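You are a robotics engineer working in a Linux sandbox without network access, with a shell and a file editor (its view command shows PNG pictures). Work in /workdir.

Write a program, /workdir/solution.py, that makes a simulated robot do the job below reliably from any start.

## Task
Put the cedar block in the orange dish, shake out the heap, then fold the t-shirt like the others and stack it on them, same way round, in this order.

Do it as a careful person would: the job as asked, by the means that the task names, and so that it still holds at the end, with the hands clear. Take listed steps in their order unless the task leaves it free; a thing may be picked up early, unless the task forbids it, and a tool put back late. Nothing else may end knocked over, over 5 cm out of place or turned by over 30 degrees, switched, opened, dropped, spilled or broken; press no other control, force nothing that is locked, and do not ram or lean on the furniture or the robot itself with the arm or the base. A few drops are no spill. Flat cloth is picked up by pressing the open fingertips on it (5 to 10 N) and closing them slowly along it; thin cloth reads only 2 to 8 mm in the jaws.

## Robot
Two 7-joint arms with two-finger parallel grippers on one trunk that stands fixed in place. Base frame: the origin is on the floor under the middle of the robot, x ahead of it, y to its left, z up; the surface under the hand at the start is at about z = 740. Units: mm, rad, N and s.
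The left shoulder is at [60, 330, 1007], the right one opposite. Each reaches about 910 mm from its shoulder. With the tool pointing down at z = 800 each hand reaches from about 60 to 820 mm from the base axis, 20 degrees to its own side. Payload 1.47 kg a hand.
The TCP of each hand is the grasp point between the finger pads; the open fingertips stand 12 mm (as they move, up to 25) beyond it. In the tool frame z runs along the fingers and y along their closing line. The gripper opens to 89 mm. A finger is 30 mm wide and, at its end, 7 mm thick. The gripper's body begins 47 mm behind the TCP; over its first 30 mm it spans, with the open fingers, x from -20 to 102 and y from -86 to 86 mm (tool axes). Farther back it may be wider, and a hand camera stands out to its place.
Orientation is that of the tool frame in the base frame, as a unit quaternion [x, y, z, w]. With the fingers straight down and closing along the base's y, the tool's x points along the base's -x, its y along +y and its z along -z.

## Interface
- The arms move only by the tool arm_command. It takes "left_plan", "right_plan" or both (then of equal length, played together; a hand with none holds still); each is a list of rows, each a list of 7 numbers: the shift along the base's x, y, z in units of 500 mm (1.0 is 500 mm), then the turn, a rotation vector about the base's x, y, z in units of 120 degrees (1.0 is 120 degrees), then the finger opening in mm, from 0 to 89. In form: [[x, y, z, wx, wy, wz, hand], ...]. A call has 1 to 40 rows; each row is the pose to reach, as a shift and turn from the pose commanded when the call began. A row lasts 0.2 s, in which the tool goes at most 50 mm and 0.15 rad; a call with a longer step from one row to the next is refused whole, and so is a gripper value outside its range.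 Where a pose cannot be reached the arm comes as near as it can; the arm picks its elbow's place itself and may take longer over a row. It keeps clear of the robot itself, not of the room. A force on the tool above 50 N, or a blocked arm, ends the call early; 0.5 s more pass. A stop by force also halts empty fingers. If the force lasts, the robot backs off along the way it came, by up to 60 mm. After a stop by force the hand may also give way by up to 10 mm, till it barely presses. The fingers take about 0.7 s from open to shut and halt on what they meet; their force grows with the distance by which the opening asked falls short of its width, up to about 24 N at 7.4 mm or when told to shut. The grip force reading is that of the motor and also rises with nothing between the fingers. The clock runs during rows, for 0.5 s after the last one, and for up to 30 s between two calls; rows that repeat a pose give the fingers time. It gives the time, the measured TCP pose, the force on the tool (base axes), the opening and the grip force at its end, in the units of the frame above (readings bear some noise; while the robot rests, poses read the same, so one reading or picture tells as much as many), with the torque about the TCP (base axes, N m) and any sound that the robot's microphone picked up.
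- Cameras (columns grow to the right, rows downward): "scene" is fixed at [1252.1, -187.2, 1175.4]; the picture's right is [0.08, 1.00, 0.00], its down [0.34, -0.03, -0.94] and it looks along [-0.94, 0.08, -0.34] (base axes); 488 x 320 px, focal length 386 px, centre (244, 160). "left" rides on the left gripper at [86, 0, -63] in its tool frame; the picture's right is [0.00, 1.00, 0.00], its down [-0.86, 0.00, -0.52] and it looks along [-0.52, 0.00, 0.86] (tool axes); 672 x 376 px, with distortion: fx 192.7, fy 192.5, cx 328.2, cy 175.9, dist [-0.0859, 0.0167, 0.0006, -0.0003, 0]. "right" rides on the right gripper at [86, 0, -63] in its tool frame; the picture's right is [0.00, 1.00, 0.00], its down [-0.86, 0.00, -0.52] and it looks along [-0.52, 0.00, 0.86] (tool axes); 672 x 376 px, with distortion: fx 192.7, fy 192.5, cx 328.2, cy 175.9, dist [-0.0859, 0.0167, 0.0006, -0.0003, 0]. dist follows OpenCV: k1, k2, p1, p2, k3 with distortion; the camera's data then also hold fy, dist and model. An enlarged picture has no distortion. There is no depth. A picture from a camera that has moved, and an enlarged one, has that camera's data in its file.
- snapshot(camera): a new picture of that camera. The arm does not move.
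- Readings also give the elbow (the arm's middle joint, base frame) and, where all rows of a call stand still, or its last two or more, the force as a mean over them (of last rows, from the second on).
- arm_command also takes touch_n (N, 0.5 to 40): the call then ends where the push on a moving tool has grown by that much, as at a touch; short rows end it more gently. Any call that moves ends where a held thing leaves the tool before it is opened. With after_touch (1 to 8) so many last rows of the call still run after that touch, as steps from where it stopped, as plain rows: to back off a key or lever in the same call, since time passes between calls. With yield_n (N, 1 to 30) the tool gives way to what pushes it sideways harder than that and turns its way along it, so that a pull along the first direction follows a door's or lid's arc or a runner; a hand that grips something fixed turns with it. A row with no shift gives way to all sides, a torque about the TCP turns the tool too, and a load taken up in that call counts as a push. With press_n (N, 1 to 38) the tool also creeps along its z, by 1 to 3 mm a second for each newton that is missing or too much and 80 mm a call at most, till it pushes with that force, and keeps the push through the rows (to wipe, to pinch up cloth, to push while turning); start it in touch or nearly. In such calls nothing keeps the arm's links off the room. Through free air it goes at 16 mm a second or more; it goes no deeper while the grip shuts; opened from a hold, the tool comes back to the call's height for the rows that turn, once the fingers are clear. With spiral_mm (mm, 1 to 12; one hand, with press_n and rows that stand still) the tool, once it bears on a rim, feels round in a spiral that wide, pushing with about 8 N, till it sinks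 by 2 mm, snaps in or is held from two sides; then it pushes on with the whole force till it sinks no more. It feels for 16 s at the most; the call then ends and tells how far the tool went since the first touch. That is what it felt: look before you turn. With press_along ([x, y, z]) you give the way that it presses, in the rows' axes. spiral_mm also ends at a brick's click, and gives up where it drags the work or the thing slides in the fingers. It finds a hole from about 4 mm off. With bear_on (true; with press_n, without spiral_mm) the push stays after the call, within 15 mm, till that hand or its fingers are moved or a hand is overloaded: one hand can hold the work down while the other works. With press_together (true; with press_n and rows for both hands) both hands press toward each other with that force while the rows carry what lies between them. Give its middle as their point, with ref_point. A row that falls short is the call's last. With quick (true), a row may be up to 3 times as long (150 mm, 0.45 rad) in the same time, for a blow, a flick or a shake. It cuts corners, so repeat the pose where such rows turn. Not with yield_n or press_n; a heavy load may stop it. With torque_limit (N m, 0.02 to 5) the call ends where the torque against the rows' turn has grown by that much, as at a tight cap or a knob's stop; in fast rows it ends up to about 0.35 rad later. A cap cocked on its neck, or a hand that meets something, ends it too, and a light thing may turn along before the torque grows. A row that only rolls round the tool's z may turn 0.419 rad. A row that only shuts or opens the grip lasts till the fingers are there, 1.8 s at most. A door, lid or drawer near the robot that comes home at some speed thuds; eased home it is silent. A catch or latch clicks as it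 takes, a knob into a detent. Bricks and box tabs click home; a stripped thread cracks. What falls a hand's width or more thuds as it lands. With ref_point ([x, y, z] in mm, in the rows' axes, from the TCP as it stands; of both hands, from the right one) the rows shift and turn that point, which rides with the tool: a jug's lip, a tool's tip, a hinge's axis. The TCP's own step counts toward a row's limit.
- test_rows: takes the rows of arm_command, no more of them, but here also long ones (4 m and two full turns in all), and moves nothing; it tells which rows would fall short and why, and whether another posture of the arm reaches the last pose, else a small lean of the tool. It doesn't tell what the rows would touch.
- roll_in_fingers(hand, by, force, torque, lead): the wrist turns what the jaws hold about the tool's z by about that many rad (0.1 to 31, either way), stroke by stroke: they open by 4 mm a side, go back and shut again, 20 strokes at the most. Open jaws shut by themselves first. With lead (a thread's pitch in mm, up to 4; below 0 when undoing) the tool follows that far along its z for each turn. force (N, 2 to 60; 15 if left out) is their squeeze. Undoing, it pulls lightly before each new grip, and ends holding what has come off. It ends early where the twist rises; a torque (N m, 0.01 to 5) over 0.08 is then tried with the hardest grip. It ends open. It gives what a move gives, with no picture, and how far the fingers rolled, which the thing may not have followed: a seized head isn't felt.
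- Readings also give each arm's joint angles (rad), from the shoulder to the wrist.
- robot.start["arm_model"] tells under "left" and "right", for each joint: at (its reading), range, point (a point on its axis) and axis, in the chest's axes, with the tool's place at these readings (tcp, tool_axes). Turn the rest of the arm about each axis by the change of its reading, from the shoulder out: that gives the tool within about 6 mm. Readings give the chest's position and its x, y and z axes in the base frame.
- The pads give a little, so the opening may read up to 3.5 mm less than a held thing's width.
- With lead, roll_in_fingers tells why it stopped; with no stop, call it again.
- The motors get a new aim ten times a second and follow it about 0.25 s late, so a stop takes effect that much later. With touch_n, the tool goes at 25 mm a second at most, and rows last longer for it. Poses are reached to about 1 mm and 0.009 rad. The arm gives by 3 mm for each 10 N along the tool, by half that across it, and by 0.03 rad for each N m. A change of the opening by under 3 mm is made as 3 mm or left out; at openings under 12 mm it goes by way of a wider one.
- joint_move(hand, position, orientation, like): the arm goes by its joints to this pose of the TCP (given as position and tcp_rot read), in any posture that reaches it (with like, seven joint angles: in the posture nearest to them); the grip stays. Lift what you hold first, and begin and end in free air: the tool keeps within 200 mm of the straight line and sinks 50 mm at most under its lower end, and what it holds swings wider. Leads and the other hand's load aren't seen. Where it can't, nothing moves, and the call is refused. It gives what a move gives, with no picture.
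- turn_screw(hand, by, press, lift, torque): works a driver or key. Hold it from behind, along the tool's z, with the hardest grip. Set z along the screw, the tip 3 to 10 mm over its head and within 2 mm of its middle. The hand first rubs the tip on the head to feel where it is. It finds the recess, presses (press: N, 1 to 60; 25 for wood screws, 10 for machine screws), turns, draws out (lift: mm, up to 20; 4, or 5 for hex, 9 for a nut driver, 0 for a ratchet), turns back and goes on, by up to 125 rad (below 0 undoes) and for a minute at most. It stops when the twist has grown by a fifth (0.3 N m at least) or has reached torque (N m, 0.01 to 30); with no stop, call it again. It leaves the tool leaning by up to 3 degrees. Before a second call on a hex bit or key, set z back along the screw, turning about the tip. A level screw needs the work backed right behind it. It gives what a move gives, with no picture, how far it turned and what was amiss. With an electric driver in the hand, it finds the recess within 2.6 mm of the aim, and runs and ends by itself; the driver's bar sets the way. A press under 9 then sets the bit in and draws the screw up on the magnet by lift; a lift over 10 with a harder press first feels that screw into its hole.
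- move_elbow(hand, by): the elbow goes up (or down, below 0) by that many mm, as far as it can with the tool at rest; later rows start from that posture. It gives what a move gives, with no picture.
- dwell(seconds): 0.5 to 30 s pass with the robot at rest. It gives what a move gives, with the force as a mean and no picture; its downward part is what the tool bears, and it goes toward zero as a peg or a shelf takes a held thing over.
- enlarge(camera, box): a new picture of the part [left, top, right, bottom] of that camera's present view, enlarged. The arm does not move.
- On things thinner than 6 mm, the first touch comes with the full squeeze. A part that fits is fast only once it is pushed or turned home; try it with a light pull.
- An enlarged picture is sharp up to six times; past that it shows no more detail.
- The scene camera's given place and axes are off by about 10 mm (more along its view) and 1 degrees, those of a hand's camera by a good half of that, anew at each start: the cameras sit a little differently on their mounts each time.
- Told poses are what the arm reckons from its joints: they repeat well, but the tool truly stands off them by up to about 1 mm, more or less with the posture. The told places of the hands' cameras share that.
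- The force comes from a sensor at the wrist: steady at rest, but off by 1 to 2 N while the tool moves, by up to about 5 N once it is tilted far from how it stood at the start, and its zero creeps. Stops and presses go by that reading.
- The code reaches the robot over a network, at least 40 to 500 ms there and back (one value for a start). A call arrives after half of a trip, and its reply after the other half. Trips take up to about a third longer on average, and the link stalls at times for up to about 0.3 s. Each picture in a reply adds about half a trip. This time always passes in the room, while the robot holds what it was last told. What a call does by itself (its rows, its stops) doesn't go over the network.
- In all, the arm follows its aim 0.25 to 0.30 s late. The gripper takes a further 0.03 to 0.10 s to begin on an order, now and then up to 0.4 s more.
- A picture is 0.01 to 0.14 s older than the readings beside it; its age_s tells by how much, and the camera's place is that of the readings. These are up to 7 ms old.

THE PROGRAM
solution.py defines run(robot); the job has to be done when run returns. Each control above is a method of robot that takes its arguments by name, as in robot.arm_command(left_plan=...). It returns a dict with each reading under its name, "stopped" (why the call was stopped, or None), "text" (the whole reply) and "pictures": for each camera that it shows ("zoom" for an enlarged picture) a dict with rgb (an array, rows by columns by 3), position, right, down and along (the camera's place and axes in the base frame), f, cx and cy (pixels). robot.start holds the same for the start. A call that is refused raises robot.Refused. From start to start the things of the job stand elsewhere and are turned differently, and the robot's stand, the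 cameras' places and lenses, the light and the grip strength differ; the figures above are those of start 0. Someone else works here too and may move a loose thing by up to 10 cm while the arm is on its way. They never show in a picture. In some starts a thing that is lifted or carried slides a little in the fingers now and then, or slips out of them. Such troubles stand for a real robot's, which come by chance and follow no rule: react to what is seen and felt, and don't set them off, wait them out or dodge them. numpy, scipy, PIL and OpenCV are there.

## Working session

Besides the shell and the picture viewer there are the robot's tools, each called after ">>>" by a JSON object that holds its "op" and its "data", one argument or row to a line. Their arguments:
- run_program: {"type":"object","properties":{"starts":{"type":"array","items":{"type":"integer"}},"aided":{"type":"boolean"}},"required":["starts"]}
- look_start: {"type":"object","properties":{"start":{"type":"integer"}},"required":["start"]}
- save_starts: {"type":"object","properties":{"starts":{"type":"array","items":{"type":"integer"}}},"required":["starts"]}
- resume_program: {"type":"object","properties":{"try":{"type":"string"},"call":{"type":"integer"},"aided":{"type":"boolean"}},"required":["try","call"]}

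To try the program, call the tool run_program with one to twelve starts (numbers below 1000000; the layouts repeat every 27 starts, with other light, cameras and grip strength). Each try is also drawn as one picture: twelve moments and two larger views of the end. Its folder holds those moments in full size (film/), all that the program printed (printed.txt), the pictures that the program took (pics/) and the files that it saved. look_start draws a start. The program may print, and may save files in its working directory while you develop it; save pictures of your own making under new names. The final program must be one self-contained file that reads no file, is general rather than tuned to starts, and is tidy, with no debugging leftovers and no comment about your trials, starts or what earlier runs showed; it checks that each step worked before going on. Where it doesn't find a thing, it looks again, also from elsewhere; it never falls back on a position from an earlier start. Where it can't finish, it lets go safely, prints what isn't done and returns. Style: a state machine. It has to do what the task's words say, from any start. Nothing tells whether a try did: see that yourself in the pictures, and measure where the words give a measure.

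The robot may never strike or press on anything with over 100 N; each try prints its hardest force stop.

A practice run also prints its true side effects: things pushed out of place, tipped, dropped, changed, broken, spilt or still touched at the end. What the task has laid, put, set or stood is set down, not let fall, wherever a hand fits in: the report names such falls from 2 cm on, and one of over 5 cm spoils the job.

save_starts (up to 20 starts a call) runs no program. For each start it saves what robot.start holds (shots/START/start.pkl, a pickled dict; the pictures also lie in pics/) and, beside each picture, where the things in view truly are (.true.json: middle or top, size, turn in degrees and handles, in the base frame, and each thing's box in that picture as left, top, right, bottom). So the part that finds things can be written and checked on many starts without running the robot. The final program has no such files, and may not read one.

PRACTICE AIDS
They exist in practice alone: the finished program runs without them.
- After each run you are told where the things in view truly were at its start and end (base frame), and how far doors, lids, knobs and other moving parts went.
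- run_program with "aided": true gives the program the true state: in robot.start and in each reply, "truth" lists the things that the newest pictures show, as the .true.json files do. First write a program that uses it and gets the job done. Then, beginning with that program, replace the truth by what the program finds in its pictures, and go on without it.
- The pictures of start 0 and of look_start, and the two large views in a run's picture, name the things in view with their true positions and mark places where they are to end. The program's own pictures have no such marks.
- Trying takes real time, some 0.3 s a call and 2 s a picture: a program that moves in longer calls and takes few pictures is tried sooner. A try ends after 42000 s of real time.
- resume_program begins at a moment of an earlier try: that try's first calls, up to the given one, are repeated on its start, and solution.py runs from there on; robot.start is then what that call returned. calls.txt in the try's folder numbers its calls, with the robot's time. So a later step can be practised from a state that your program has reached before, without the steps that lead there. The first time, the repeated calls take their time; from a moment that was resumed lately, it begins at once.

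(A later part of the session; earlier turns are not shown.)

```bash
cd /workdir; python3 - <<'E'
import pickle,numpy as np
np.set_printoptions(precision=3,suppress=True,linewidth=200)
for s in range(27):
    S=pickle.load(open(f'shots/{s}/start.pkl','rb'))
    print(s,S['left_position'],S['right_position'],np.array(S['left_joint angles']),np.array(S['right_joint angles']))
print(S.keys()); 
for j in S['arm_model']['right']['joints'] if 'joints' in S['arm_model']['right'] else [S['arm_model']['right']]: print(j)
print({k:(v if k!='rgb' else v.shape) for k,v in S['pictures']['left'].items()})
E
```

```text
0 [504.5, 83.5, 1106.6] [436.0, -271.3, 1019.2] [ 0.119  0.127  0.426  1.499 -0.052  1.525 -2.599] [ 1.559 -0.852 -1.014  2.169 -0.693  1.527 -2.36 ]
1 [404.3, 225.9, 1054.4] [415.2, -204.9, 1026.4] [ 0.642 -0.426 -0.283  2.187 -0.117  1.368 -2.735] [ 1.388 -0.567 -0.84   2.194 -0.421  1.368 -2.416]
2 [425.7, 181.4, 1068.7] [431.3, -170.1, 1009.5] [ 0.679 -0.297 -0.25   2.044 -0.073  1.386 -2.69 ] [ 1.44  -0.417 -0.89   2.161 -0.337  1.267 -2.443]
3 [431.2, 168.6, 1048.5] [546.9, -292.8, 1008.8] [ 0.695 -0.262 -0.25   2.07  -0.066  1.326 -2.674] [-1.293  0.412  1.574  1.857 -0.428  1.311 -2.742]
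4 [360.1, 154.4, 1089.8] [443.0, -134.2, 1012.5] [ 1.072 -0.49  -0.408  2.107 -0.188  1.491 -2.419] [ 1.025 -0.182 -0.511  2.079 -0.094  1.222 -2.588]
5 [351.2, 173.2, 1112.1] [350.5, -174.6, 1110.5] [ 0.916 -0.513 -0.302  2.079 -0.147  1.557 -2.489] [ 1.107 -0.557 -0.431  2.084 -0.223  1.573 -2.407]
6 [380.7, 92.2, 1083.5] [433.9, -263.6, 1087.4] [ 0.869 -0.274 -0.197  1.984 -0.054  1.428 -2.454] [ 1.56  -0.757 -0.927  1.988 -0.585  1.653 -2.405]
7 [407.7, 218.7, 1080.9] [431.4, -168.4, 1073.8] [ 0.642 -0.4   -0.267  2.093 -0.103  1.438 -2.731] [ 1.475 -0.426 -0.859  1.983 -0.321  1.452 -2.44 ]
8 [494.3, 10.0, 1088.4] [232.3, -691.7, 1112.0] [ 0.339  0.237  0.354  1.412 -0.082  1.506 -2.452] [-1.082 -0.251 -0.037  1.888 -0.009  1.504  2.025]
9 [363.1, 147.0, 1102.3] [415.0, -205.3, 1036.2] [ 1.061 -0.457 -0.393  2.053 -0.169  1.515 -2.426] [ 1.403 -0.579 -0.838  2.171 -0.426  1.398 -2.409]
10 [389.9, -44.1, 1081.5] [405.6, -495.4, 1067.7] [ 0.609  0.07   0.25   1.632 -0.017  1.438 -2.278] [-1.18  -0.405  0.595  2.072  0.227  1.415  2.484]
11 [358.6, 156.0, 1086.7] [373.9, -114.1, 1068.9] [ 0.93  -0.476 -0.307  2.126 -0.138  1.473 -2.475] [ 0.834 -0.339 -0.192  2.082 -0.065  1.391 -2.478]
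12 [439.7, 144.8, 1017.9] [394.1, -242.1, 1100.6] [ 0.7   -0.192 -0.227  2.093 -0.045  1.236 -2.649] [ 1.34  -0.681 -0.728  2.058 -0.433  1.623 -2.431]
13 [381.3, 87.4, 1090.9] [423.0, -186.4, 1081.1] [ 0.862 -0.26  -0.183  1.951 -0.049  1.447 -2.452] [ 1.442 -0.492 -0.824  2.004 -0.356  1.494 -2.435]
14 [392.5, 245.9, 1065.3] [443.1, -133.5, 1007.1] [ 1.143 -0.627 -0.654  2.182 -0.367  1.489 -2.522] [ 0.934 -0.169 -0.429  2.089 -0.075  1.208 -2.606]
15 [462.8, -12.3, 1083.3] [331.6, -492.2, 1062.9] [ 0.452  0.187  0.29   1.487 -0.052  1.475 -2.4  ] [-1.016 -0.6    0.351  2.267  0.199  1.449  2.398]
16 [428.0, 176.7, 1080.1] [369.4, -129.7, 1101.5] [ 0.682 -0.279 -0.244  1.997 -0.068  1.419 -2.686] [ 1.026 -0.394 -0.354  2.016 -0.133  1.497 -2.435]
17 [444.9, 128.7, 1005.1] [411.5, -213.3, 1045.6] [ 0.897 -0.154 -0.389  2.086 -0.065  1.199 -2.609] [ 1.382 -0.6   -0.815  2.161 -0.428  1.433 -2.416]
18 [356.8, 161.6, 1102.0] [422.7, -187.8, 1078.2] [ 1.068 -0.506 -0.405  2.084 -0.192  1.531 -2.424] [ 1.433 -0.496 -0.82   2.014 -0.358  1.485 -2.433]
19 [436.4, 154.1, 1048.0] [429.1, -244.4, 1013.7] [ 0.702 -0.223 -0.236  2.039 -0.054  1.321 -2.658] [ 1.592 -0.817 -1.009  2.192 -0.668  1.489 -2.309]
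20 [476.5, 234.7, 1008.5] [417.1, -200.1, 1025.4] [ 1.372 -0.344 -1.018  2.091 -0.309  1.251 -2.662] [ 1.396 -0.55  -0.846  2.189 -0.412  1.358 -2.419]
21 [383.7, 77.6, 1096.5] [406.0, -291.7, 1034.9] [ 0.695 -0.227 -0.028  1.909 -0.007  1.459 -2.473] [ 1.105 -0.665 -0.752  2.25  -0.44   1.428 -2.602]
22 [383.4, 513.8, 1077.2] [489.5, 11.6, 1035.4] [-0.967 -0.393  0.361  2.084  0.138  1.428  2.491] [ 0.445  0.251  0.265  1.539 -0.066  1.36  -2.424]
23 [442.2, 135.6, 1063.2] [476.9, -322.4, 1011.3] [ 0.983 -0.192 -0.463  1.948 -0.087  1.368 -2.597] [ 1.264 -0.473 -1.056  2.107 -0.424  1.306 -2.763]
24 [388.4, -46.7, 1050.1] [354.2, -485.7, 1111.8] [ 0.761  0.072  0.096  1.717 -0.007  1.354 -2.283] [-1.107 -0.543  0.436  2.068  0.222  1.576  2.414]
25 [375.2, 112.9, 1092.5] [364.8, -143.3, 1084.6] [ 0.908 -0.333 -0.248  2.005 -0.082  1.459 -2.461] [ 1.037 -0.447 -0.377  2.1   -0.161  1.463 -2.429]
26 [402.1, 229.3, 1037.1] [382.6, -84.2, 1070.6] [ 1.204 -0.59  -0.716  2.227 -0.379  1.396 -2.494] [ 0.768 -0.25  -0.101  2.004 -0.026  1.386 -2.466]
dict_keys(['stopped', 'text', 'time', 'left_position', 'left_tcp_rot', 'left_contact_force', 'left_wrist_torque', 'left_grip_width', 'left_gripper_force', 'left_joint angles', 'left_elbow', 'right_position', 'right_tcp_rot', 'right_contact_force', 'right_wrist_torque', 'right_grip_width', 'right_gripper_force', 'right_joint angles', 'right_elbow', 'chest position', 'chest axes', 'pictures', 'arm_model'])
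{'at': [0.76812, -0.24976, -0.10123, 2.00381, -0.02566, 1.38632, -2.46632], 'range': [[-3.05433, 3.05433], [-2.02458, 2.05949], [-3.05433, 3.05433], [-0.05236, 3.15905], [-3.05433, 3.05433], [-1.65806, 3.10669], [-3.05433, 3.05433]], 'point': [[60.0, -330.0, 0.0], [60.0, -330.0, 0.0], [7.9, -380.3, 283.9], [48.0, -349.0, 296.8], [323.3, -131.4, 310.2], [323.3, -131.4, 310.2], [382.6, -83.9, 213.2]], 'axis': [[0.0, 0.0, 1.0], [-0.6947, 0.7193, 0.0], [-0.1778, -0.1717, 0.969], [-0.6207, 0.7836, 0.025], [0.7677, 0.614, -0.1833], [-0.6246, 0.781, -0.0002], [0.0002, -0.0001, -1.0]], 'slides': [False, False, False, False, False, False, False], 'tcp': [382.7, -83.9, 63.4], 'tool_axes': [[-1.0, 0.0007, -0.0002], [0.0007, 1.0, -0.0001], [0.0002, -0.0001, -1.0]]}
{'position': array([ 316.2,  229.4, 1101.3]), 'right': array([ 0.003,  1.   , -0.001]), 'down': array([ 0.856, -0.002,  0.517]), 'along': array([ 0.517, -0.003, -0.856]), 'f': 192.7, 'cx': 328.2, 'cy': 175.9, 'fy': 192.5, 'dist': array([-0.086,  0.017,  0.001, -0.   ,  0.   ]), 'model': 'radial', 'age_s': 0.05, 'rgb': (376, 672, 3)}
```

```bash
mkdir -p /workdir/src; cd /workdir; cat > src/a_head.py <<'E'
"""Put the cedar block in the dish, shake out the t-shirt, fold it and stack it on the pile.

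Lengths are in mm and angles in degrees, in the robot's base frame.
"""
import math
from dataclasses import dataclass, replace

import cv2
import numpy as np
from scipy.optimize import least_squares
from scipy.spatial.transform import Rotation

TABLE = 740.0
HANDS = ("left", "right")
SIDE = {"left": 1, "right": -1}
OTHER = {"left": "right", "right": "left"}


class GiveUp(Exception):
    """The job cannot be finished."""


# ---------------------------------------------------------------- plane geometry

def unit(v):
    return np.asarray(v, float) / max(np.linalg.norm(v), 1e-9)


def heading(v):
    return math.degrees(math.atan2(v[1], v[0]))


def direction(angle):
    return np.array([math.cos(math.radians(angle)), math.sin(math.radians(angle))])


def left_of(v):
    return np.array([-v[1], v[0]])


def wrapped(angle, period=360):
    return (angle + period / 2) % period - period / 2


def distance(a, b):
    return float(np.linalg.norm(np.asarray(a, float) - b))


E
cat > src/b_arms.py <<'E'
# ---------------------------------------------------------------- arms

SHOULDER = {hand: np.array([60.0, 330.0 * SIDE[hand], 1007.0]) for hand in HANDS}
TIP_BEYOND_TCP = 25.0           # ends of the shut fingers
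TIP_TO_WRIST, WRIST_OFFSET = 272.0, 76.0
SHORTEST, LONGEST = 112.0, 622.0  # usable distance from shoulder to wrist
OPEN = 89.0
FINGERS_DOWN = Rotation.from_quat([0, 1, 0, 0])


@dataclass(frozen=True)
class Pose:
    """Place of the shut fingertips, turn about the vertical, tilt of the fingers and opening.

    The yaw counts whole turns. The lean points the way the fingers do; its length is the tilt.
    """
    xy: np.ndarray
    z: float
    yaw: float
    lean: np.ndarray = (0.0, 0.0)
    grip: float = 0.0

    def but(self, **changes):
        return replace(self, **changes)

    def shifted(self, dxy=(0.0, 0.0), dz=0.0):
        return self.but(xy=np.add(self.xy, dxy), z=self.z + dz)

    def vector(self):
        return np.array([*self.xy, self.z, self.yaw, *self.lean, self.grip], float)

    def toward(self, other, part):
        v = self.vector() + part * (other.vector() - self.vector())
        return Pose(v[:2], v[2], v[3], v[4:6], v[6])

    def rotation(self):
        return tilt(self.lean) * Rotation.from_euler("z", self.yaw, degrees=True) * FINGERS_DOWN

    def behind_tip(self, length):
        return self.vector()[:3] - self.rotation().apply([0, 0, length])


def tilt(lean):
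    return Rotation.from_rotvec(np.radians([lean[1], -lean[0], 0.0]))


def azimuth(hand, xy):
    return heading(np.asarray(xy) - SHOULDER[hand][:2])


def stretch(hand, pose):
    """Distance from the shoulder to the wrist."""
    arm = pose.behind_tip(TIP_TO_WRIST) - SHOULDER[hand]
    along = arm @ pose.rotation().apply([0, 0, 1])
    return math.hypot(along, math.sqrt(max(arm @ arm - along ** 2, 0)) - WRIST_OFFSET)


def within_reach(hand, pose):
    """The pose with as little more lean as the arm needs to get there."""
    outward = direction(azimuth(hand, pose.xy))
    sign = 1 if stretch(hand, pose) > SHORTEST else -1
    options = [pose.but(lean=np.add(pose.lean, sign * angle * outward)) for angle in range(0, 80, 2)]
    return min(options, key=lambda p: max(stretch(hand, p) - LONGEST, SHORTEST - stretch(hand, p), 0))


def yaw_near(hand, xy, yaw, period, middle=180):
    """Of the yaws that are a period apart, the one nearest this place in the last joint's range."""
    wanted = azimuth(hand, xy) + SIDE[hand] * middle
    return wanted + wrapped(yaw - wanted, period)


def closing_yaw(hand, xy, line, middle=180):
    """The yaw at which the jaws close along the line."""
    return yaw_near(hand, xy, heading(line) - 90, 180, middle)


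class Arms:
    """Moves the hands through poses and keeps track of where they are."""

    def __init__(self, robot):
        self.robot = robot
        self.reply = robot.start
        self.pose = {hand: self._read(hand, self.width(hand)) for hand in HANDS}

    def width(self, hand):
        return self.reply[hand + "_grip_width"]

    def _read(self, hand, grip):
        rotation = Rotation.from_quat(self.reply[hand + "_tcp_rot"])
        fingers = rotation.apply([0, 0, 1])
        tip = np.array(self.reply[hand + "_position"]) + TIP_BEYOND_TCP * fingers
        lean = math.degrees(math.acos(np.clip(-fingers[2], -1, 1))) * unit(fingers[:2])
        yaw = heading((tilt(lean).inv() * rotation).apply([-1, 0, 0]))
        last_joint = math.degrees(self.reply[hand + "_joint angles"][6])
        return Pose(tip[:2], tip[2], yaw_near(hand, tip[:2], yaw, 360, 180 + last_joint), lean, min(grip, OPEN))

    def _note(self, reply, grips):
        self.reply = reply
        self.pose = {hand: self._read(hand, grips.get(hand, self.pose[hand].grip)) for hand in HANDS}

    def _plan(self, hand, rows):
        start = self.pose[hand]
        return [[*((row.behind_tip(TIP_BEYOND_TCP) - start.behind_tip(TIP_BEYOND_TCP)) / 500).tolist(),
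                 *((row.rotation() * start.rotation().inv()).as_rotvec() / math.radians(120)).tolist(),
                 float(np.clip(row.grip, 0, OPEN))] for row in rows]

    def move(self, ways, step=42.0, rest=0, **options):
        """Take each hand through its list of poses, in step with the other. False if it was stopped."""
        turn = 21.0 if options.get("quick") else 7.2
        ways = {hand: list(way) for hand, way in ways.items()}
        while any(ways.values()):
            rows = self._next_rows(ways, step, turn)
            if not any(ways.values()):
                rows = {hand: (r + r[-1:] * rest)[:40] for hand, r in rows.items()}
            reply = self.robot.arm_command(**{hand + "_plan": self._plan(hand, r) for hand, r in rows.items()}, **options)
            self._note(reply, {hand: r[-1].grip for hand, r in rows.items()})
            if reply["stopped"]:
                return False
        return True

    def _next_rows(self, ways, step, turn):
        """Rows for one call; the poses that they get to are taken off the ways."""
        at = {hand: self.pose[hand] for hand in ways}
        rows = {hand: [] for hand in ways}
        for _ in range(40):
            gaps = [way[0].vector() - at[hand].vector() for hand, way in ways.items()]
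            left = max(1, *(math.ceil(max(np.linalg.norm(g[:3]) / step, np.linalg.norm(g[3:6]) / turn) - 1e-6) for g in gaps))
            for hand, way in ways.items():
                at[hand] = way.pop(0) if left == 1 else at[hand].toward(way[0], 1 / left)
                rows[hand].append(at[hand])
            if not any(ways.values()) or any(np.linalg.norm((at[h].vector() - self.pose[h].vector())[3:6]) > 150 for h in ways):
                break
        return rows

    def travel(self, ways):
        """Move briskly through free air."""
        return self.move(ways, step=110.0, rest=1, quick=True)

    def unwind(self, hand):
        """Bring the arm into its plain posture, elbow up, from which it reaches all of the table."""
        pose = self.pose[hand]
        swing = math.radians(azimuth(hand, pose.xy))
        roll = SIDE[hand] * (math.radians(pose.yaw) - swing) - math.pi
        try:
            reply = self.robot.joint_move(hand=hand, position=pose.behind_tip(TIP_BEYOND_TCP).tolist(),
                                          orientation=pose.rotation().as_quat().tolist(),
                                          like=[-SIDE[hand] * swing, 0.0, 0.0, 1.7, 0.0, 1.5, roll])
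        except self.robot.Refused:
            return
        self._note(reply, {})


E
cat > dev/c1.py <<'E'
import pickle, time
def log(*a):
    with open("log.txt", "a") as f: print(*a, file=f)
def run(robot):
    A = Arms(robot); T = {}
    def st(tag):
        r = A.reply
        log(tag, round(r["time"], 1), *[f"{h[0]} {np.round(A.pose[h].vector()).astype(int).tolist()} {r[h+'_joint angles']}" for h in HANDS], r["stopped"], *[l for l in r["text"].split("\n") if "reach" in l])
    def shot(h, name, box=(60, 0, 612, 205)):
        rep = robot.enlarge(camera=h, box=list(box))
        for t in rep["truth"]:
            if "centre" in t: T[t["name"]] = t
        pickle.dump((rep["pictures"]["zoom"], rep["truth"]), open(name + ".pkl", "wb"))
    def view(h, xy, height, turn=180):
        yaw = azimuth(h, xy) + SIDE[h] * turn
        p = Pose(np.array(xy, float), TABLE + height, yaw, -14 * direction(yaw), OPEN)
        cam = p.behind_tip(25) + p.rotation().apply([86, 0, -63])
        p = p.shifted(xy - cam[:2], TABLE + height - cam[2])
        while stretch(h, p) > LONGEST: p = p.shifted(-10 * direction(azimuth(h, p.xy)))
        return p
    def park(h): return Pose(np.array([300., 520 * SIDE[h]]), 1130., SIDE[h] * 200., (0, 0), OPEN)
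    st("start")
    for h in HANDS: A.unwind(h); st("unwind")
    V = {h: [view(h, np.array([520., 330 * SIDE[h]]), 520), view(h, np.array([330., 330 * SIDE[h]]), 480, 270), view(h, np.array([450., 560 * SIDE[h]]), 480)] for h in HANDS}
    for k in range(3):
        A.travel({h: [V[h][k]] for h in HANDS}); st("view")
        for h in HANDS: shot(h, f"{h}{k}")
    for h in HANDS:
        A.travel({h: [view(h, np.array([480., 60 * SIDE[h]]), 520)], OTHER[h]: [park(OTHER[h])]}); st("mid"); shot(h, f"{h}3")
        A.travel({h: [view(h, np.array([380., 60 * SIDE[h]]), 380, 70)]}); st("mid"); shot(h, f"{h}4")
        A.travel({h: [park(h)]})
    heap = np.array(T["pink daisy t-shirt"]["centre"][:2]); blk = T["cedar block"]; dish = T["orange dish"]
    h = "left"; A.travel({h: [view(h, heap, 450)]}); st("heap"); shot(h, "heap", (150, 0, 515, 205)); A.travel({h: [park(h)]})
    h = "right"; b = np.array(blk["centre"][:2]); d = np.array(dish["centre"][:2])
    A.travel({h: [view(h, (b + d) / 2, 450)]}); st("pile"); shot(h, "pile", (150, 0, 515, 205))
    y1 = closing_yaw(h, b, direction(blk["yaw"] + 90)); y2 = closing_yaw(h, d, direction(dish["yaw"] + 90))
    g = Pose(b, 791., y1, (0, 0), 60.)
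    A.travel({h: [g.but(z=900)]}); A.move({h: [g.but(z=860)]}); shot(h, "hover", (150, 50, 515, 255))
    A.move({h: [g]}); A.move({h: [g.but(grip=25)]}, rest=2); log("width", A.width(h))
    e = within_reach(h, Pose(d, 760., y2, (0, 0), 25.))
    A.move({h: [g.but(z=880, grip=25), e.but(z=880)]}); st("over dish"); shot(h, "dish", (150, 50, 515, 255))
    A.move({h: [e]}); A.move({h: [e.but(z=740)]}, step=3, touch_n=3); st("set")
    p = A.pose[h].but(grip=48.); A.move({h: [p, p, p.but(z=880)]})
    A.travel({h: [view(h, (b + d) / 2, 450)]}); shot(h, "done", (150, 0, 515, 205))
    A.travel({h: [view(h, b, 400)]}); shot(h, "pile2", (150, 0, 515, 205))
    yc = np.clip(0, b[1] + 395, b[1] + 535); x = max(b[0] - 150, 235)
    A.travel({h: [park(h)]})
    A.travel({h: [Pose(np.array([x, yc + 130 * SIDE[h]]), 900., 270. * SIDE[h], (0, 0), 40.)] for h in HANDS}); st("two")
    for s in (90, 80, 70, 60, 50):
        A.move({h: [Pose(np.array([x, yc + s * SIDE[h]]), 880., 270. * SIDE[h], (0, 0), 40.)] for h in HANDS}); st(f"two {s}")
E
cat src/a_head.py src/b_arms.py dev/c1.py > solution.py; python3 -c "import solution"
```

```text
(no output)
```

>>> {"op": "run_program", "data": {
  "starts": [0,3,8,9,11,14,15,19,20,22,24,26],
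  "aided": true
}}

```text
start 0: the program ran to its end; ended at 64 s after 50 calls; force stops 2, the hardest at 50 N; side effects: none; picture: runs/016_start0/film.png
truly, at the start (base frame, mm): cedar block middle [355.0, -492.0, 796.0], turned 170.0 degrees; orange dish top [574.0, -469.0, 743.0], turned -89.0 degrees; pink daisy t-shirt middle [627.0, 205.0, 772.0], its own corners (two of the hem, then the upper outer ends) [[632.0, 125.0, 741.0], [623.0, 198.0, 741.0], [725.0, 255.0, 741.0], [551.0, 149.0, 741.0]], the middle of its top edge [648.0, 289.0, 745.0], 21% lying open; folded teal t-shirt middle [354.0, -491.0, 776.0], turned -98.0 degrees; folded yellow t-shirt middle [352.0, -493.0, 755.0], turned -101.0 degrees; shirt tray middle [351.0, -487.0, 744.0], turned -100.0 degrees; orange dish middle [574.0, -469.0, 748.0], turned -89.0 degrees
truly, at the end (base frame, mm): cedar block middle [391.0, -540.0, 797.0], turned 169.0 degrees; orange dish top [575.0, -469.0, 743.0], turned -89.0 degrees; pink daisy t-shirt middle [627.0, 205.0, 772.0], its own corners (two of the hem, then the upper outer ends) [[632.0, 125.0, 741.0], [623.0, 198.0, 741.0], [725.0, 255.0, 741.0], [551.0, 149.0, 741.0]], the middle of its top edge [648.0, 289.0, 745.0], 21% lying open

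start 3: the program ran to its end; ended at 77 s after 50 calls; force stops 0; side effects: none; picture: runs/016_start3/film.png
truly, at the start (base frame, mm): cedar block middle [334.0, -359.0, 796.0], turned 180.0 degrees; orange dish top [564.0, -398.0, 743.0], turned -105.0 degrees; pink daisy t-shirt middle [531.0, 282.0, 772.0], its own corners (two of the hem, then the upper outer ends) [[540.0, 203.0, 741.0], [527.0, 275.0, 741.0], [626.0, 338.0, 741.0], [457.0, 223.0, 741.0]], the middle of its top edge [548.0, 367.0, 745.0], 20% lying open; orange dish middle [564.0, -398.0, 748.0], turned -105.0 degrees; folded teal t-shirt middle [333.0, -358.0, 776.0], turned -89.0 degrees; folded yellow t-shirt middle [332.0, -355.0, 755.0], turned -91.0 degrees; shirt tray middle [330.0, -355.0, 744.0], turned -90.0 degrees
truly, at the end (base frame, mm): cedar block middle [564.0, -399.0, 754.0], turned -105.0 degrees; orange dish top [564.0, -398.0, 743.0], turned -105.0 degrees; pink daisy t-shirt middle [531.0, 282.0, 772.0], its own corners (two of the hem, then the upper outer ends) [[540.0, 203.0, 741.0], [527.0, 275.0, 741.0], [626.0, 338.0, 741.0], [457.0, 223.0, 741.0]], the middle of its top edge [548.0, 367.0, 745.0], 20% lying open; folded teal t-shirt middle [333.0, -358.0, 776.0], turned -89.0 degrees; folded yellow t-shirt middle [332.0, -355.0, 755.0], turned -91.0 degrees; shirt tray middle [330.0, -355.0, 744.0], turned -90.0 degrees

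start 8: the program crashed; ended at 32 s after 24 calls; force stops 0; side effects: none; picture: runs/016_start8/film.png
truly, at the start (base frame, mm): cedar block middle [451.0, -627.0, 796.0], turned 169.0 degrees; orange dish top [670.0, -592.0, 743.0], turned -82.0 degrees; pink daisy t-shirt middle [656.0, 68.0, 772.0], its own corners (two of the hem, then the upper outer ends) [[657.0, -11.0, 741.0], [652.0, 62.0, 741.0], [757.0, 113.0, 741.0], [577.0, 17.0, 741.0]], the middle of its top edge [682.0, 151.0, 745.0], 21% lying open; folded teal t-shirt middle [450.0, -626.0, 776.0], turned -99.0 degrees; folded yellow t-shirt middle [448.0, -627.0, 755.0], turned -102.0 degrees; shirt tray middle [448.0, -622.0, 744.0], turned -101.0 degrees
truly, at the end (base frame, mm): cedar block middle [451.0, -627.0, 796.0], turned 169.0 degrees; orange dish top [670.0, -592.0, 743.0], turned -82.0 degrees; pink daisy t-shirt middle [656.0, 68.0, 772.0], its own corners (two of the hem, then the upper outer ends) [[657.0, -11.0, 741.0], [652.0, 62.0, 741.0], [757.0, 113.0, 741.0], [577.0, 17.0, 741.0]], the middle of its top edge [682.0, 151.0, 745.0], 21% lying open; folded teal t-shirt middle [450.0, -626.0, 776.0], turned -99.0 degrees; folded yellow t-shirt middle [448.0, -627.0, 755.0], turned -102.0 degrees
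Traceback (most recent call last):
  File "solution.py", line 232, in run
    heap = np.array(T["pink daisy t-shirt"]["centre"][:2]); blk = T["cedar block"]; dish = T["orange dish"]
                                                                                           ~^^^^^^^^^^^^^^^
KeyError: 'orange dish'

start 9: the program crashed; ended at 35 s after 24 calls; force stops 0; side effects: none; picture: runs/016_start9/film.png
truly, at the start (base frame, mm): cedar block middle [505.0, -381.0, 796.0], turned -168.0 degrees; orange dish top [723.0, -398.0, 743.0], turned -89.0 degrees; pink daisy t-shirt middle [809.0, 279.0, 772.0], its own corners (two of the hem, then the upper outer ends) [[840.0, 206.0, 741.0], [808.0, 272.0, 741.0], [886.0, 359.0, 741.0], [755.0, 202.0, 741.0]], the middle of its top edge [803.0, 366.0, 745.0], 20% lying open; folded teal t-shirt middle [504.0, -380.0, 776.0], turned -77.0 degrees; folded yellow t-shirt middle [503.0, -371.0, 755.0], turned -80.0 degrees; shirt tray middle [500.0, -377.0, 744.0], turned -78.0 degrees
truly, at the end (base frame, mm): cedar block middle [505.0, -381.0, 796.0], turned -168.0 degrees; orange dish top [723.0, -398.0, 743.0], turned -89.0 degrees; pink daisy t-shirt middle [809.0, 279.0, 772.0], its own corners (two of the hem, then the upper outer ends) [[840.0, 206.0, 741.0], [808.0, 272.0, 741.0], [886.0, 359.0, 741.0], [755.0, 202.0, 741.0]], the middle of its top edge [803.0, 366.0, 745.0], 20% lying open
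Traceback (most recent call last):
  File "solution.py", line 232, in run
    heap = np.array(T["pink daisy t-shirt"]["centre"][:2]); blk = T["cedar block"]; dish = T["orange dish"]
                                                                                           ~^^^^^^^^^^^^^^^
KeyError: 'orange dish'

start 11: the program ran to its end; ended at 59 s after 50 calls; force stops 0; side effects: none; picture: runs/016_start11/film.png
truly, at the start (base frame, mm): cedar block middle [451.0, -280.0, 796.0], turned 171.0 degrees; orange dish top [668.0, -304.0, 743.0], turned -91.0 degrees; pink daisy t-shirt middle [741.0, 353.0, 772.0], its own corners (two of the hem, then the upper outer ends) [[727.0, 275.0, 741.0], [736.0, 347.0, 741.0], [848.0, 378.0, 741.0], [653.0, 317.0, 741.0]], the middle of its top edge [782.0, 429.0, 745.0], 21% lying open; folded teal t-shirt middle [450.0, -279.0, 776.0], turned -97.0 degrees; folded yellow t-shirt middle [448.0, -282.0, 755.0], turned -100.0 degrees; shirt tray middle [448.0, -275.0, 744.0], turned -99.0 degrees
truly, at the end (base frame, mm): cedar block middle [668.0, -305.0, 754.0], turned -91.0 degrees; orange dish top [668.0, -304.0, 743.0], turned -91.0 degrees; pink daisy t-shirt middle [741.0, 353.0, 772.0], its own corners (two of the hem, then the upper outer ends) [[727.0, 275.0, 741.0], [736.0, 347.0, 741.0], [848.0, 378.0, 741.0], [653.0, 317.0, 741.0]], the middle of its top edge [782.0, 429.0, 745.0], 21% lying open; folded yellow t-shirt middle [448.0, -282.0, 755.0], turned -100.0 degrees; folded teal t-shirt middle [450.0, -279.0, 776.0], turned -97.0 degrees; shirt tray middle [448.0, -275.0, 744.0], turned -99.0 degrees

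start 14: the program ran to its end; ended at 63 s after 50 calls; force stops 0; side effects: none; picture: runs/016_start14/film.png
truly, at the start (base frame, mm): cedar block middle [501.0, -235.0, 796.0], turned -171.0 degrees; orange dish top [718.0, -229.0, 743.0], turned -88.0 degrees; pink daisy t-shirt middle [789.0, 447.0, 772.0], its own corners (two of the hem, then the upper outer ends) [[800.0, 369.0, 741.0], [786.0, 440.0, 741.0], [884.0, 504.0, 741.0], [717.0, 386.0, 741.0]], the middle of its top edge [805.0, 533.0, 745.0], 20% lying open; folded teal t-shirt middle [500.0, -234.0, 776.0], turned -80.0 degrees; folded yellow t-shirt middle [500.0, -224.0, 755.0], turned -83.0 degrees; shirt tray middle [497.0, -231.0, 744.0], turned -81.0 degrees; orange dish middle [718.0, -229.0, 748.0], turned -88.0 degrees
truly, at the end (base frame, mm): cedar block middle [563.0, -242.0, 797.0], turned -176.0 degrees; orange dish top [718.0, -229.0, 743.0], turned -88.0 degrees; pink daisy t-shirt middle [789.0, 447.0, 772.0], its own corners (two of the hem, then the upper outer ends) [[800.0, 369.0, 741.0], [786.0, 440.0, 741.0], [884.0, 504.0, 741.0], [717.0, 386.0, 741.0]], the middle of its top edge [805.0, 533.0, 745.0], 20% lying open; folded teal t-shirt middle [500.0, -234.0, 776.0], turned -80.0 degrees; folded yellow t-shirt middle [500.0, -224.0, 755.0], turned -83.0 degrees; shirt tray middle [497.0, -231.0, 744.0], turned -81.0 degrees

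start 15: the program crashed; ended at 30 s after 24 calls; force stops 0; side effects: none; picture: runs/016_start15/film.png
truly, at the start (base frame, mm): cedar block middle [400.0, -684.0, 796.0], turned -174.0 degrees; orange dish top [609.0, -653.0, 743.0], turned -93.0 degrees; pink daisy t-shirt middle [679.0, 7.0, 772.0], its own corners (two of the hem, then the upper outer ends) [[680.0, -72.0, 741.0], [675.0, 0.0, 741.0], [779.0, 52.0, 741.0], [600.0, -45.0, 741.0]], the middle of its top edge [705.0, 90.0, 745.0], 20% lying open; folded teal t-shirt middle [399.0, -683.0, 776.0], turned -83.0 degrees; folded yellow t-shirt middle [399.0, -676.0, 755.0], turned -86.0 degrees; shirt tray middle [395.0, -681.0, 744.0], turned -84.0 degrees
truly, at the end (base frame, mm): cedar block middle [400.0, -684.0, 796.0], turned -174.0 degrees; orange dish top [609.0, -653.0, 743.0], turned -93.0 degrees; pink daisy t-shirt middle [679.0, 7.0, 772.0], its own corners (two of the hem, then the upper outer ends) [[680.0, -72.0, 741.0], [675.0, 0.0, 741.0], [779.0, 52.0, 741.0], [600.0, -45.0, 741.0]], the middle of its top edge [705.0, 90.0, 745.0], 20% lying open; folded teal t-shirt middle [399.0, -683.0, 776.0], turned -83.0 degrees; folded yellow t-shirt middle [399.0, -676.0, 755.0], turned -86.0 degrees
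Traceback (most recent call last):
  File "solution.py", line 232, in run
    heap = np.array(T["pink daisy t-shirt"]["centre"][:2]); blk = T["cedar block"]; dish = T["orange dish"]
                                                                                           ~^^^^^^^^^^^^^^^
KeyError: 'orange dish'

start 19: the program crashed; ended at 26 s after 24 calls; force stops 0; side effects: none; picture: runs/016_start19/film.png
truly, at the start (base frame, mm): cedar block middle [408.0, -375.0, 796.0], turned 176.0 degrees; orange dish top [620.0, -415.0, 743.0], turned -80.0 degrees; pink daisy t-shirt middle [587.0, 274.0, 772.0], its own corners (two of the hem, then the upper outer ends) [[579.0, 195.0, 741.0], [583.0, 268.0, 741.0], [693.0, 307.0, 741.0], [503.0, 232.0, 741.0]], the middle of its top edge [623.0, 353.0, 745.0], 20% lying open; folded teal t-shirt middle [407.0, -374.0, 776.0], turned -92.0 degrees; folded yellow t-shirt middle [405.0, -374.0, 755.0], turned -95.0 degrees; shirt tray middle [404.0, -371.0, 744.0], turned -94.0 degrees; orange dish middle [620.0, -415.0, 748.0], turned -80.0 degrees
truly, at the end (base frame, mm): cedar block middle [408.0, -375.0, 796.0], turned 176.0 degrees; orange dish top [620.0, -415.0, 743.0], turned -80.0 degrees; pink daisy t-shirt middle [587.0, 274.0, 772.0], its own corners (two of the hem, then the upper outer ends) [[579.0, 195.0, 741.0], [583.0, 268.0, 741.0], [693.0, 307.0, 741.0], [503.0, 232.0, 741.0]], the middle of its top edge [623.0, 353.0, 745.0], 20% lying open; folded teal t-shirt middle [407.0, -374.0, 776.0], turned -92.0 degrees; folded yellow t-shirt middle [405.0, -374.0, 755.0], turned -95.0 degrees
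Traceback (most recent call last):
  File "solution.py", line 232, in run
    heap = np.array(T["pink daisy t-shirt"]["centre"][:2]); blk = T["cedar block"]; dish = T["orange dish"]
                                                                                           ~^^^^^^^^^^^^^^^
KeyError: 'orange dish'

start 20: the program ran to its end; ended at 69 s after 50 calls; force stops 0; side effects: none; picture: runs/016_start20/film.png
truly, at the start (base frame, mm): cedar block middle [471.0, -371.0, 796.0], turned -179.0 degrees; orange dish top [665.0, -330.0, 743.0], turned -90.0 degrees; pink daisy t-shirt middle [637.0, 335.0, 772.0], its own corners (two of the hem, then the upper outer ends) [[641.0, 256.0, 741.0], [633.0, 328.0, 741.0], [736.0, 384.0, 741.0], [560.0, 280.0, 741.0]], the middle of its top edge [660.0, 419.0, 745.0], 21% lying open; folded teal t-shirt middle [469.0, -370.0, 776.0], turned -87.0 degrees; folded yellow t-shirt middle [469.0, -366.0, 755.0], turned -90.0 degrees; shirt tray middle [467.0, -367.0, 744.0], turned -89.0 degrees; orange dish middle [665.0, -330.0, 748.0], turned -90.0 degrees
truly, at the end (base frame, mm): cedar block middle [665.0, -330.0, 754.0], turned 90.0 degrees; orange dish top [665.0, -330.0, 743.0], turned -90.0 degrees; pink daisy t-shirt middle [637.0, 335.0, 772.0], its own corners (two of the hem, then the upper outer ends) [[641.0, 256.0, 741.0], [633.0, 328.0, 741.0], [736.0, 384.0, 741.0], [560.0, 280.0, 741.0]], the middle of its top edge [660.0, 419.0, 745.0], 21% lying open; folded teal t-shirt middle [469.0, -370.0, 776.0], turned -87.0 degrees; folded yellow t-shirt middle [469.0, -366.0, 755.0], turned -90.0 degrees; shirt tray middle [467.0, -367.0, 744.0], turned -89.0 degrees

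start 22: the program ran to its end; ended at 60 s after 50 calls; force stops 0; side effects: none; picture: runs/016_start22/film.png
truly, at the start (base frame, mm): cedar block middle [336.0, -17.0, 796.0], turned 179.0 degrees; orange dish top [554.0, 0.0, 743.0], turned -81.0 degrees; pink daisy t-shirt middle [617.0, 714.0, 772.0], its own corners (two of the hem, then the upper outer ends) [[618.0, 635.0, 741.0], [613.0, 708.0, 741.0], [718.0, 758.0, 741.0], [537.0, 663.0, 741.0]], the middle of its top edge [644.0, 797.0, 745.0], 21% lying open; orange dish middle [554.0, 0.0, 748.0], turned -81.0 degrees; folded teal t-shirt middle [335.0, -16.0, 776.0], turned -90.0 degrees; folded yellow t-shirt middle [333.0, -13.0, 755.0], turned -92.0 degrees; shirt tray middle [332.0, -13.0, 744.0], turned -91.0 degrees
truly, at the end (base frame, mm): cedar block middle [554.0, 0.0, 754.0], turned -81.0 degrees; orange dish top [554.0, 0.0, 743.0], turned -81.0 degrees; pink daisy t-shirt middle [617.0, 714.0, 772.0], its own corners (two of the hem, then the upper outer ends) [[618.0, 635.0, 741.0], [613.0, 708.0, 741.0], [718.0, 758.0, 741.0], [537.0, 663.0, 741.0]], the middle of its top edge [644.0, 797.0, 745.0], 21% lying open; folded teal t-shirt middle [335.0, -16.0, 776.0], turned -90.0 degrees; folded yellow t-shirt middle [333.0, -13.0, 755.0], turned -92.0 degrees; shirt tray middle [332.0, -13.0, 744.0], turned -91.0 degrees

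start 24: the program crashed; ended at 33 s after 24 calls; force stops 0; side effects: none; picture: runs/016_start24/film.png
truly, at the start (base frame, mm): cedar block middle [442.0, -739.0, 796.0], turned 176.0 degrees; orange dish top [664.0, -684.0, 743.0], turned -83.0 degrees; pink daisy t-shirt middle [713.0, -45.0, 772.0], its own corners (two of the hem, then the upper outer ends) [[705.0, -123.0, 741.0], [709.0, -51.0, 741.0], [818.0, -11.0, 741.0], [629.0, -87.0, 741.0]], the middle of its top edge [749.0, 35.0, 745.0], 21% lying open; folded teal t-shirt middle [441.0, -738.0, 776.0], turned -93.0 degrees; folded yellow t-shirt middle [439.0, -737.0, 755.0], turned -95.0 degrees
truly, at the end (base frame, mm): cedar block middle [442.0, -739.0, 796.0], turned 176.0 degrees; orange dish top [664.0, -684.0, 743.0], turned -83.0 degrees; pink daisy t-shirt middle [713.0, -45.0, 772.0], its own corners (two of the hem, then the upper outer ends) [[705.0, -123.0, 741.0], [709.0, -51.0, 741.0], [818.0, -11.0, 741.0], [629.0, -87.0, 741.0]], the middle of its top edge [749.0, 35.0, 745.0], 21% lying open
Traceback (most recent call last):
  File "solution.py", line 232, in run
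    heap = np.array(T["pink daisy t-shirt"]["centre"][:2]); blk = T["cedar block"]; dish = T["orange dish"]
                                                                                           ~^^^^^^^^^^^^^^^
KeyError: 'orange dish'

start 26: the program ran to its end; ended at 64 s after 50 calls; force stops 0; side effects: none; picture: runs/016_start26/film.png
truly, at the start (base frame, mm): cedar block middle [501.0, -239.0, 796.0], turned -170.0 degrees; orange dish top [722.0, -259.0, 743.0], turned -96.0 degrees; pink daisy t-shirt middle [757.0, 393.0, 772.0], its own corners (two of the hem, then the upper outer ends) [[755.0, 314.0, 741.0], [753.0, 387.0, 741.0], [859.0, 435.0, 741.0], [676.0, 345.0, 741.0]], the middle of its top edge [786.0, 475.0, 745.0], 21% lying open; folded teal t-shirt middle [499.0, -238.0, 776.0], turned -79.0 degrees; folded yellow t-shirt middle [499.0, -229.0, 755.0], turned -81.0 degrees; shirt tray middle [496.0, -236.0, 744.0], turned -80.0 degrees
truly, at the end (base frame, mm): cedar block middle [722.0, -259.0, 754.0], turned -96.0 degrees; orange dish top [722.0, -259.0, 743.0], turned -96.0 degrees; pink daisy t-shirt middle [757.0, 393.0, 772.0], its own corners (two of the hem, then the upper outer ends) [[755.0, 314.0, 741.0], [753.0, 387.0, 741.0], [859.0, 435.0, 741.0], [676.0, 345.0, 741.0]], the middle of its top edge [786.0, 475.0, 745.0], 21% lying open; folded teal t-shirt middle [499.0, -238.0, 776.0], turned -79.0 degrees; folded yellow t-shirt middle [499.0, -229.0, 755.0], turned -81.0 degrees; shirt tray middle [496.0, -236.0, 744.0], turned -80.0 degrees
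```

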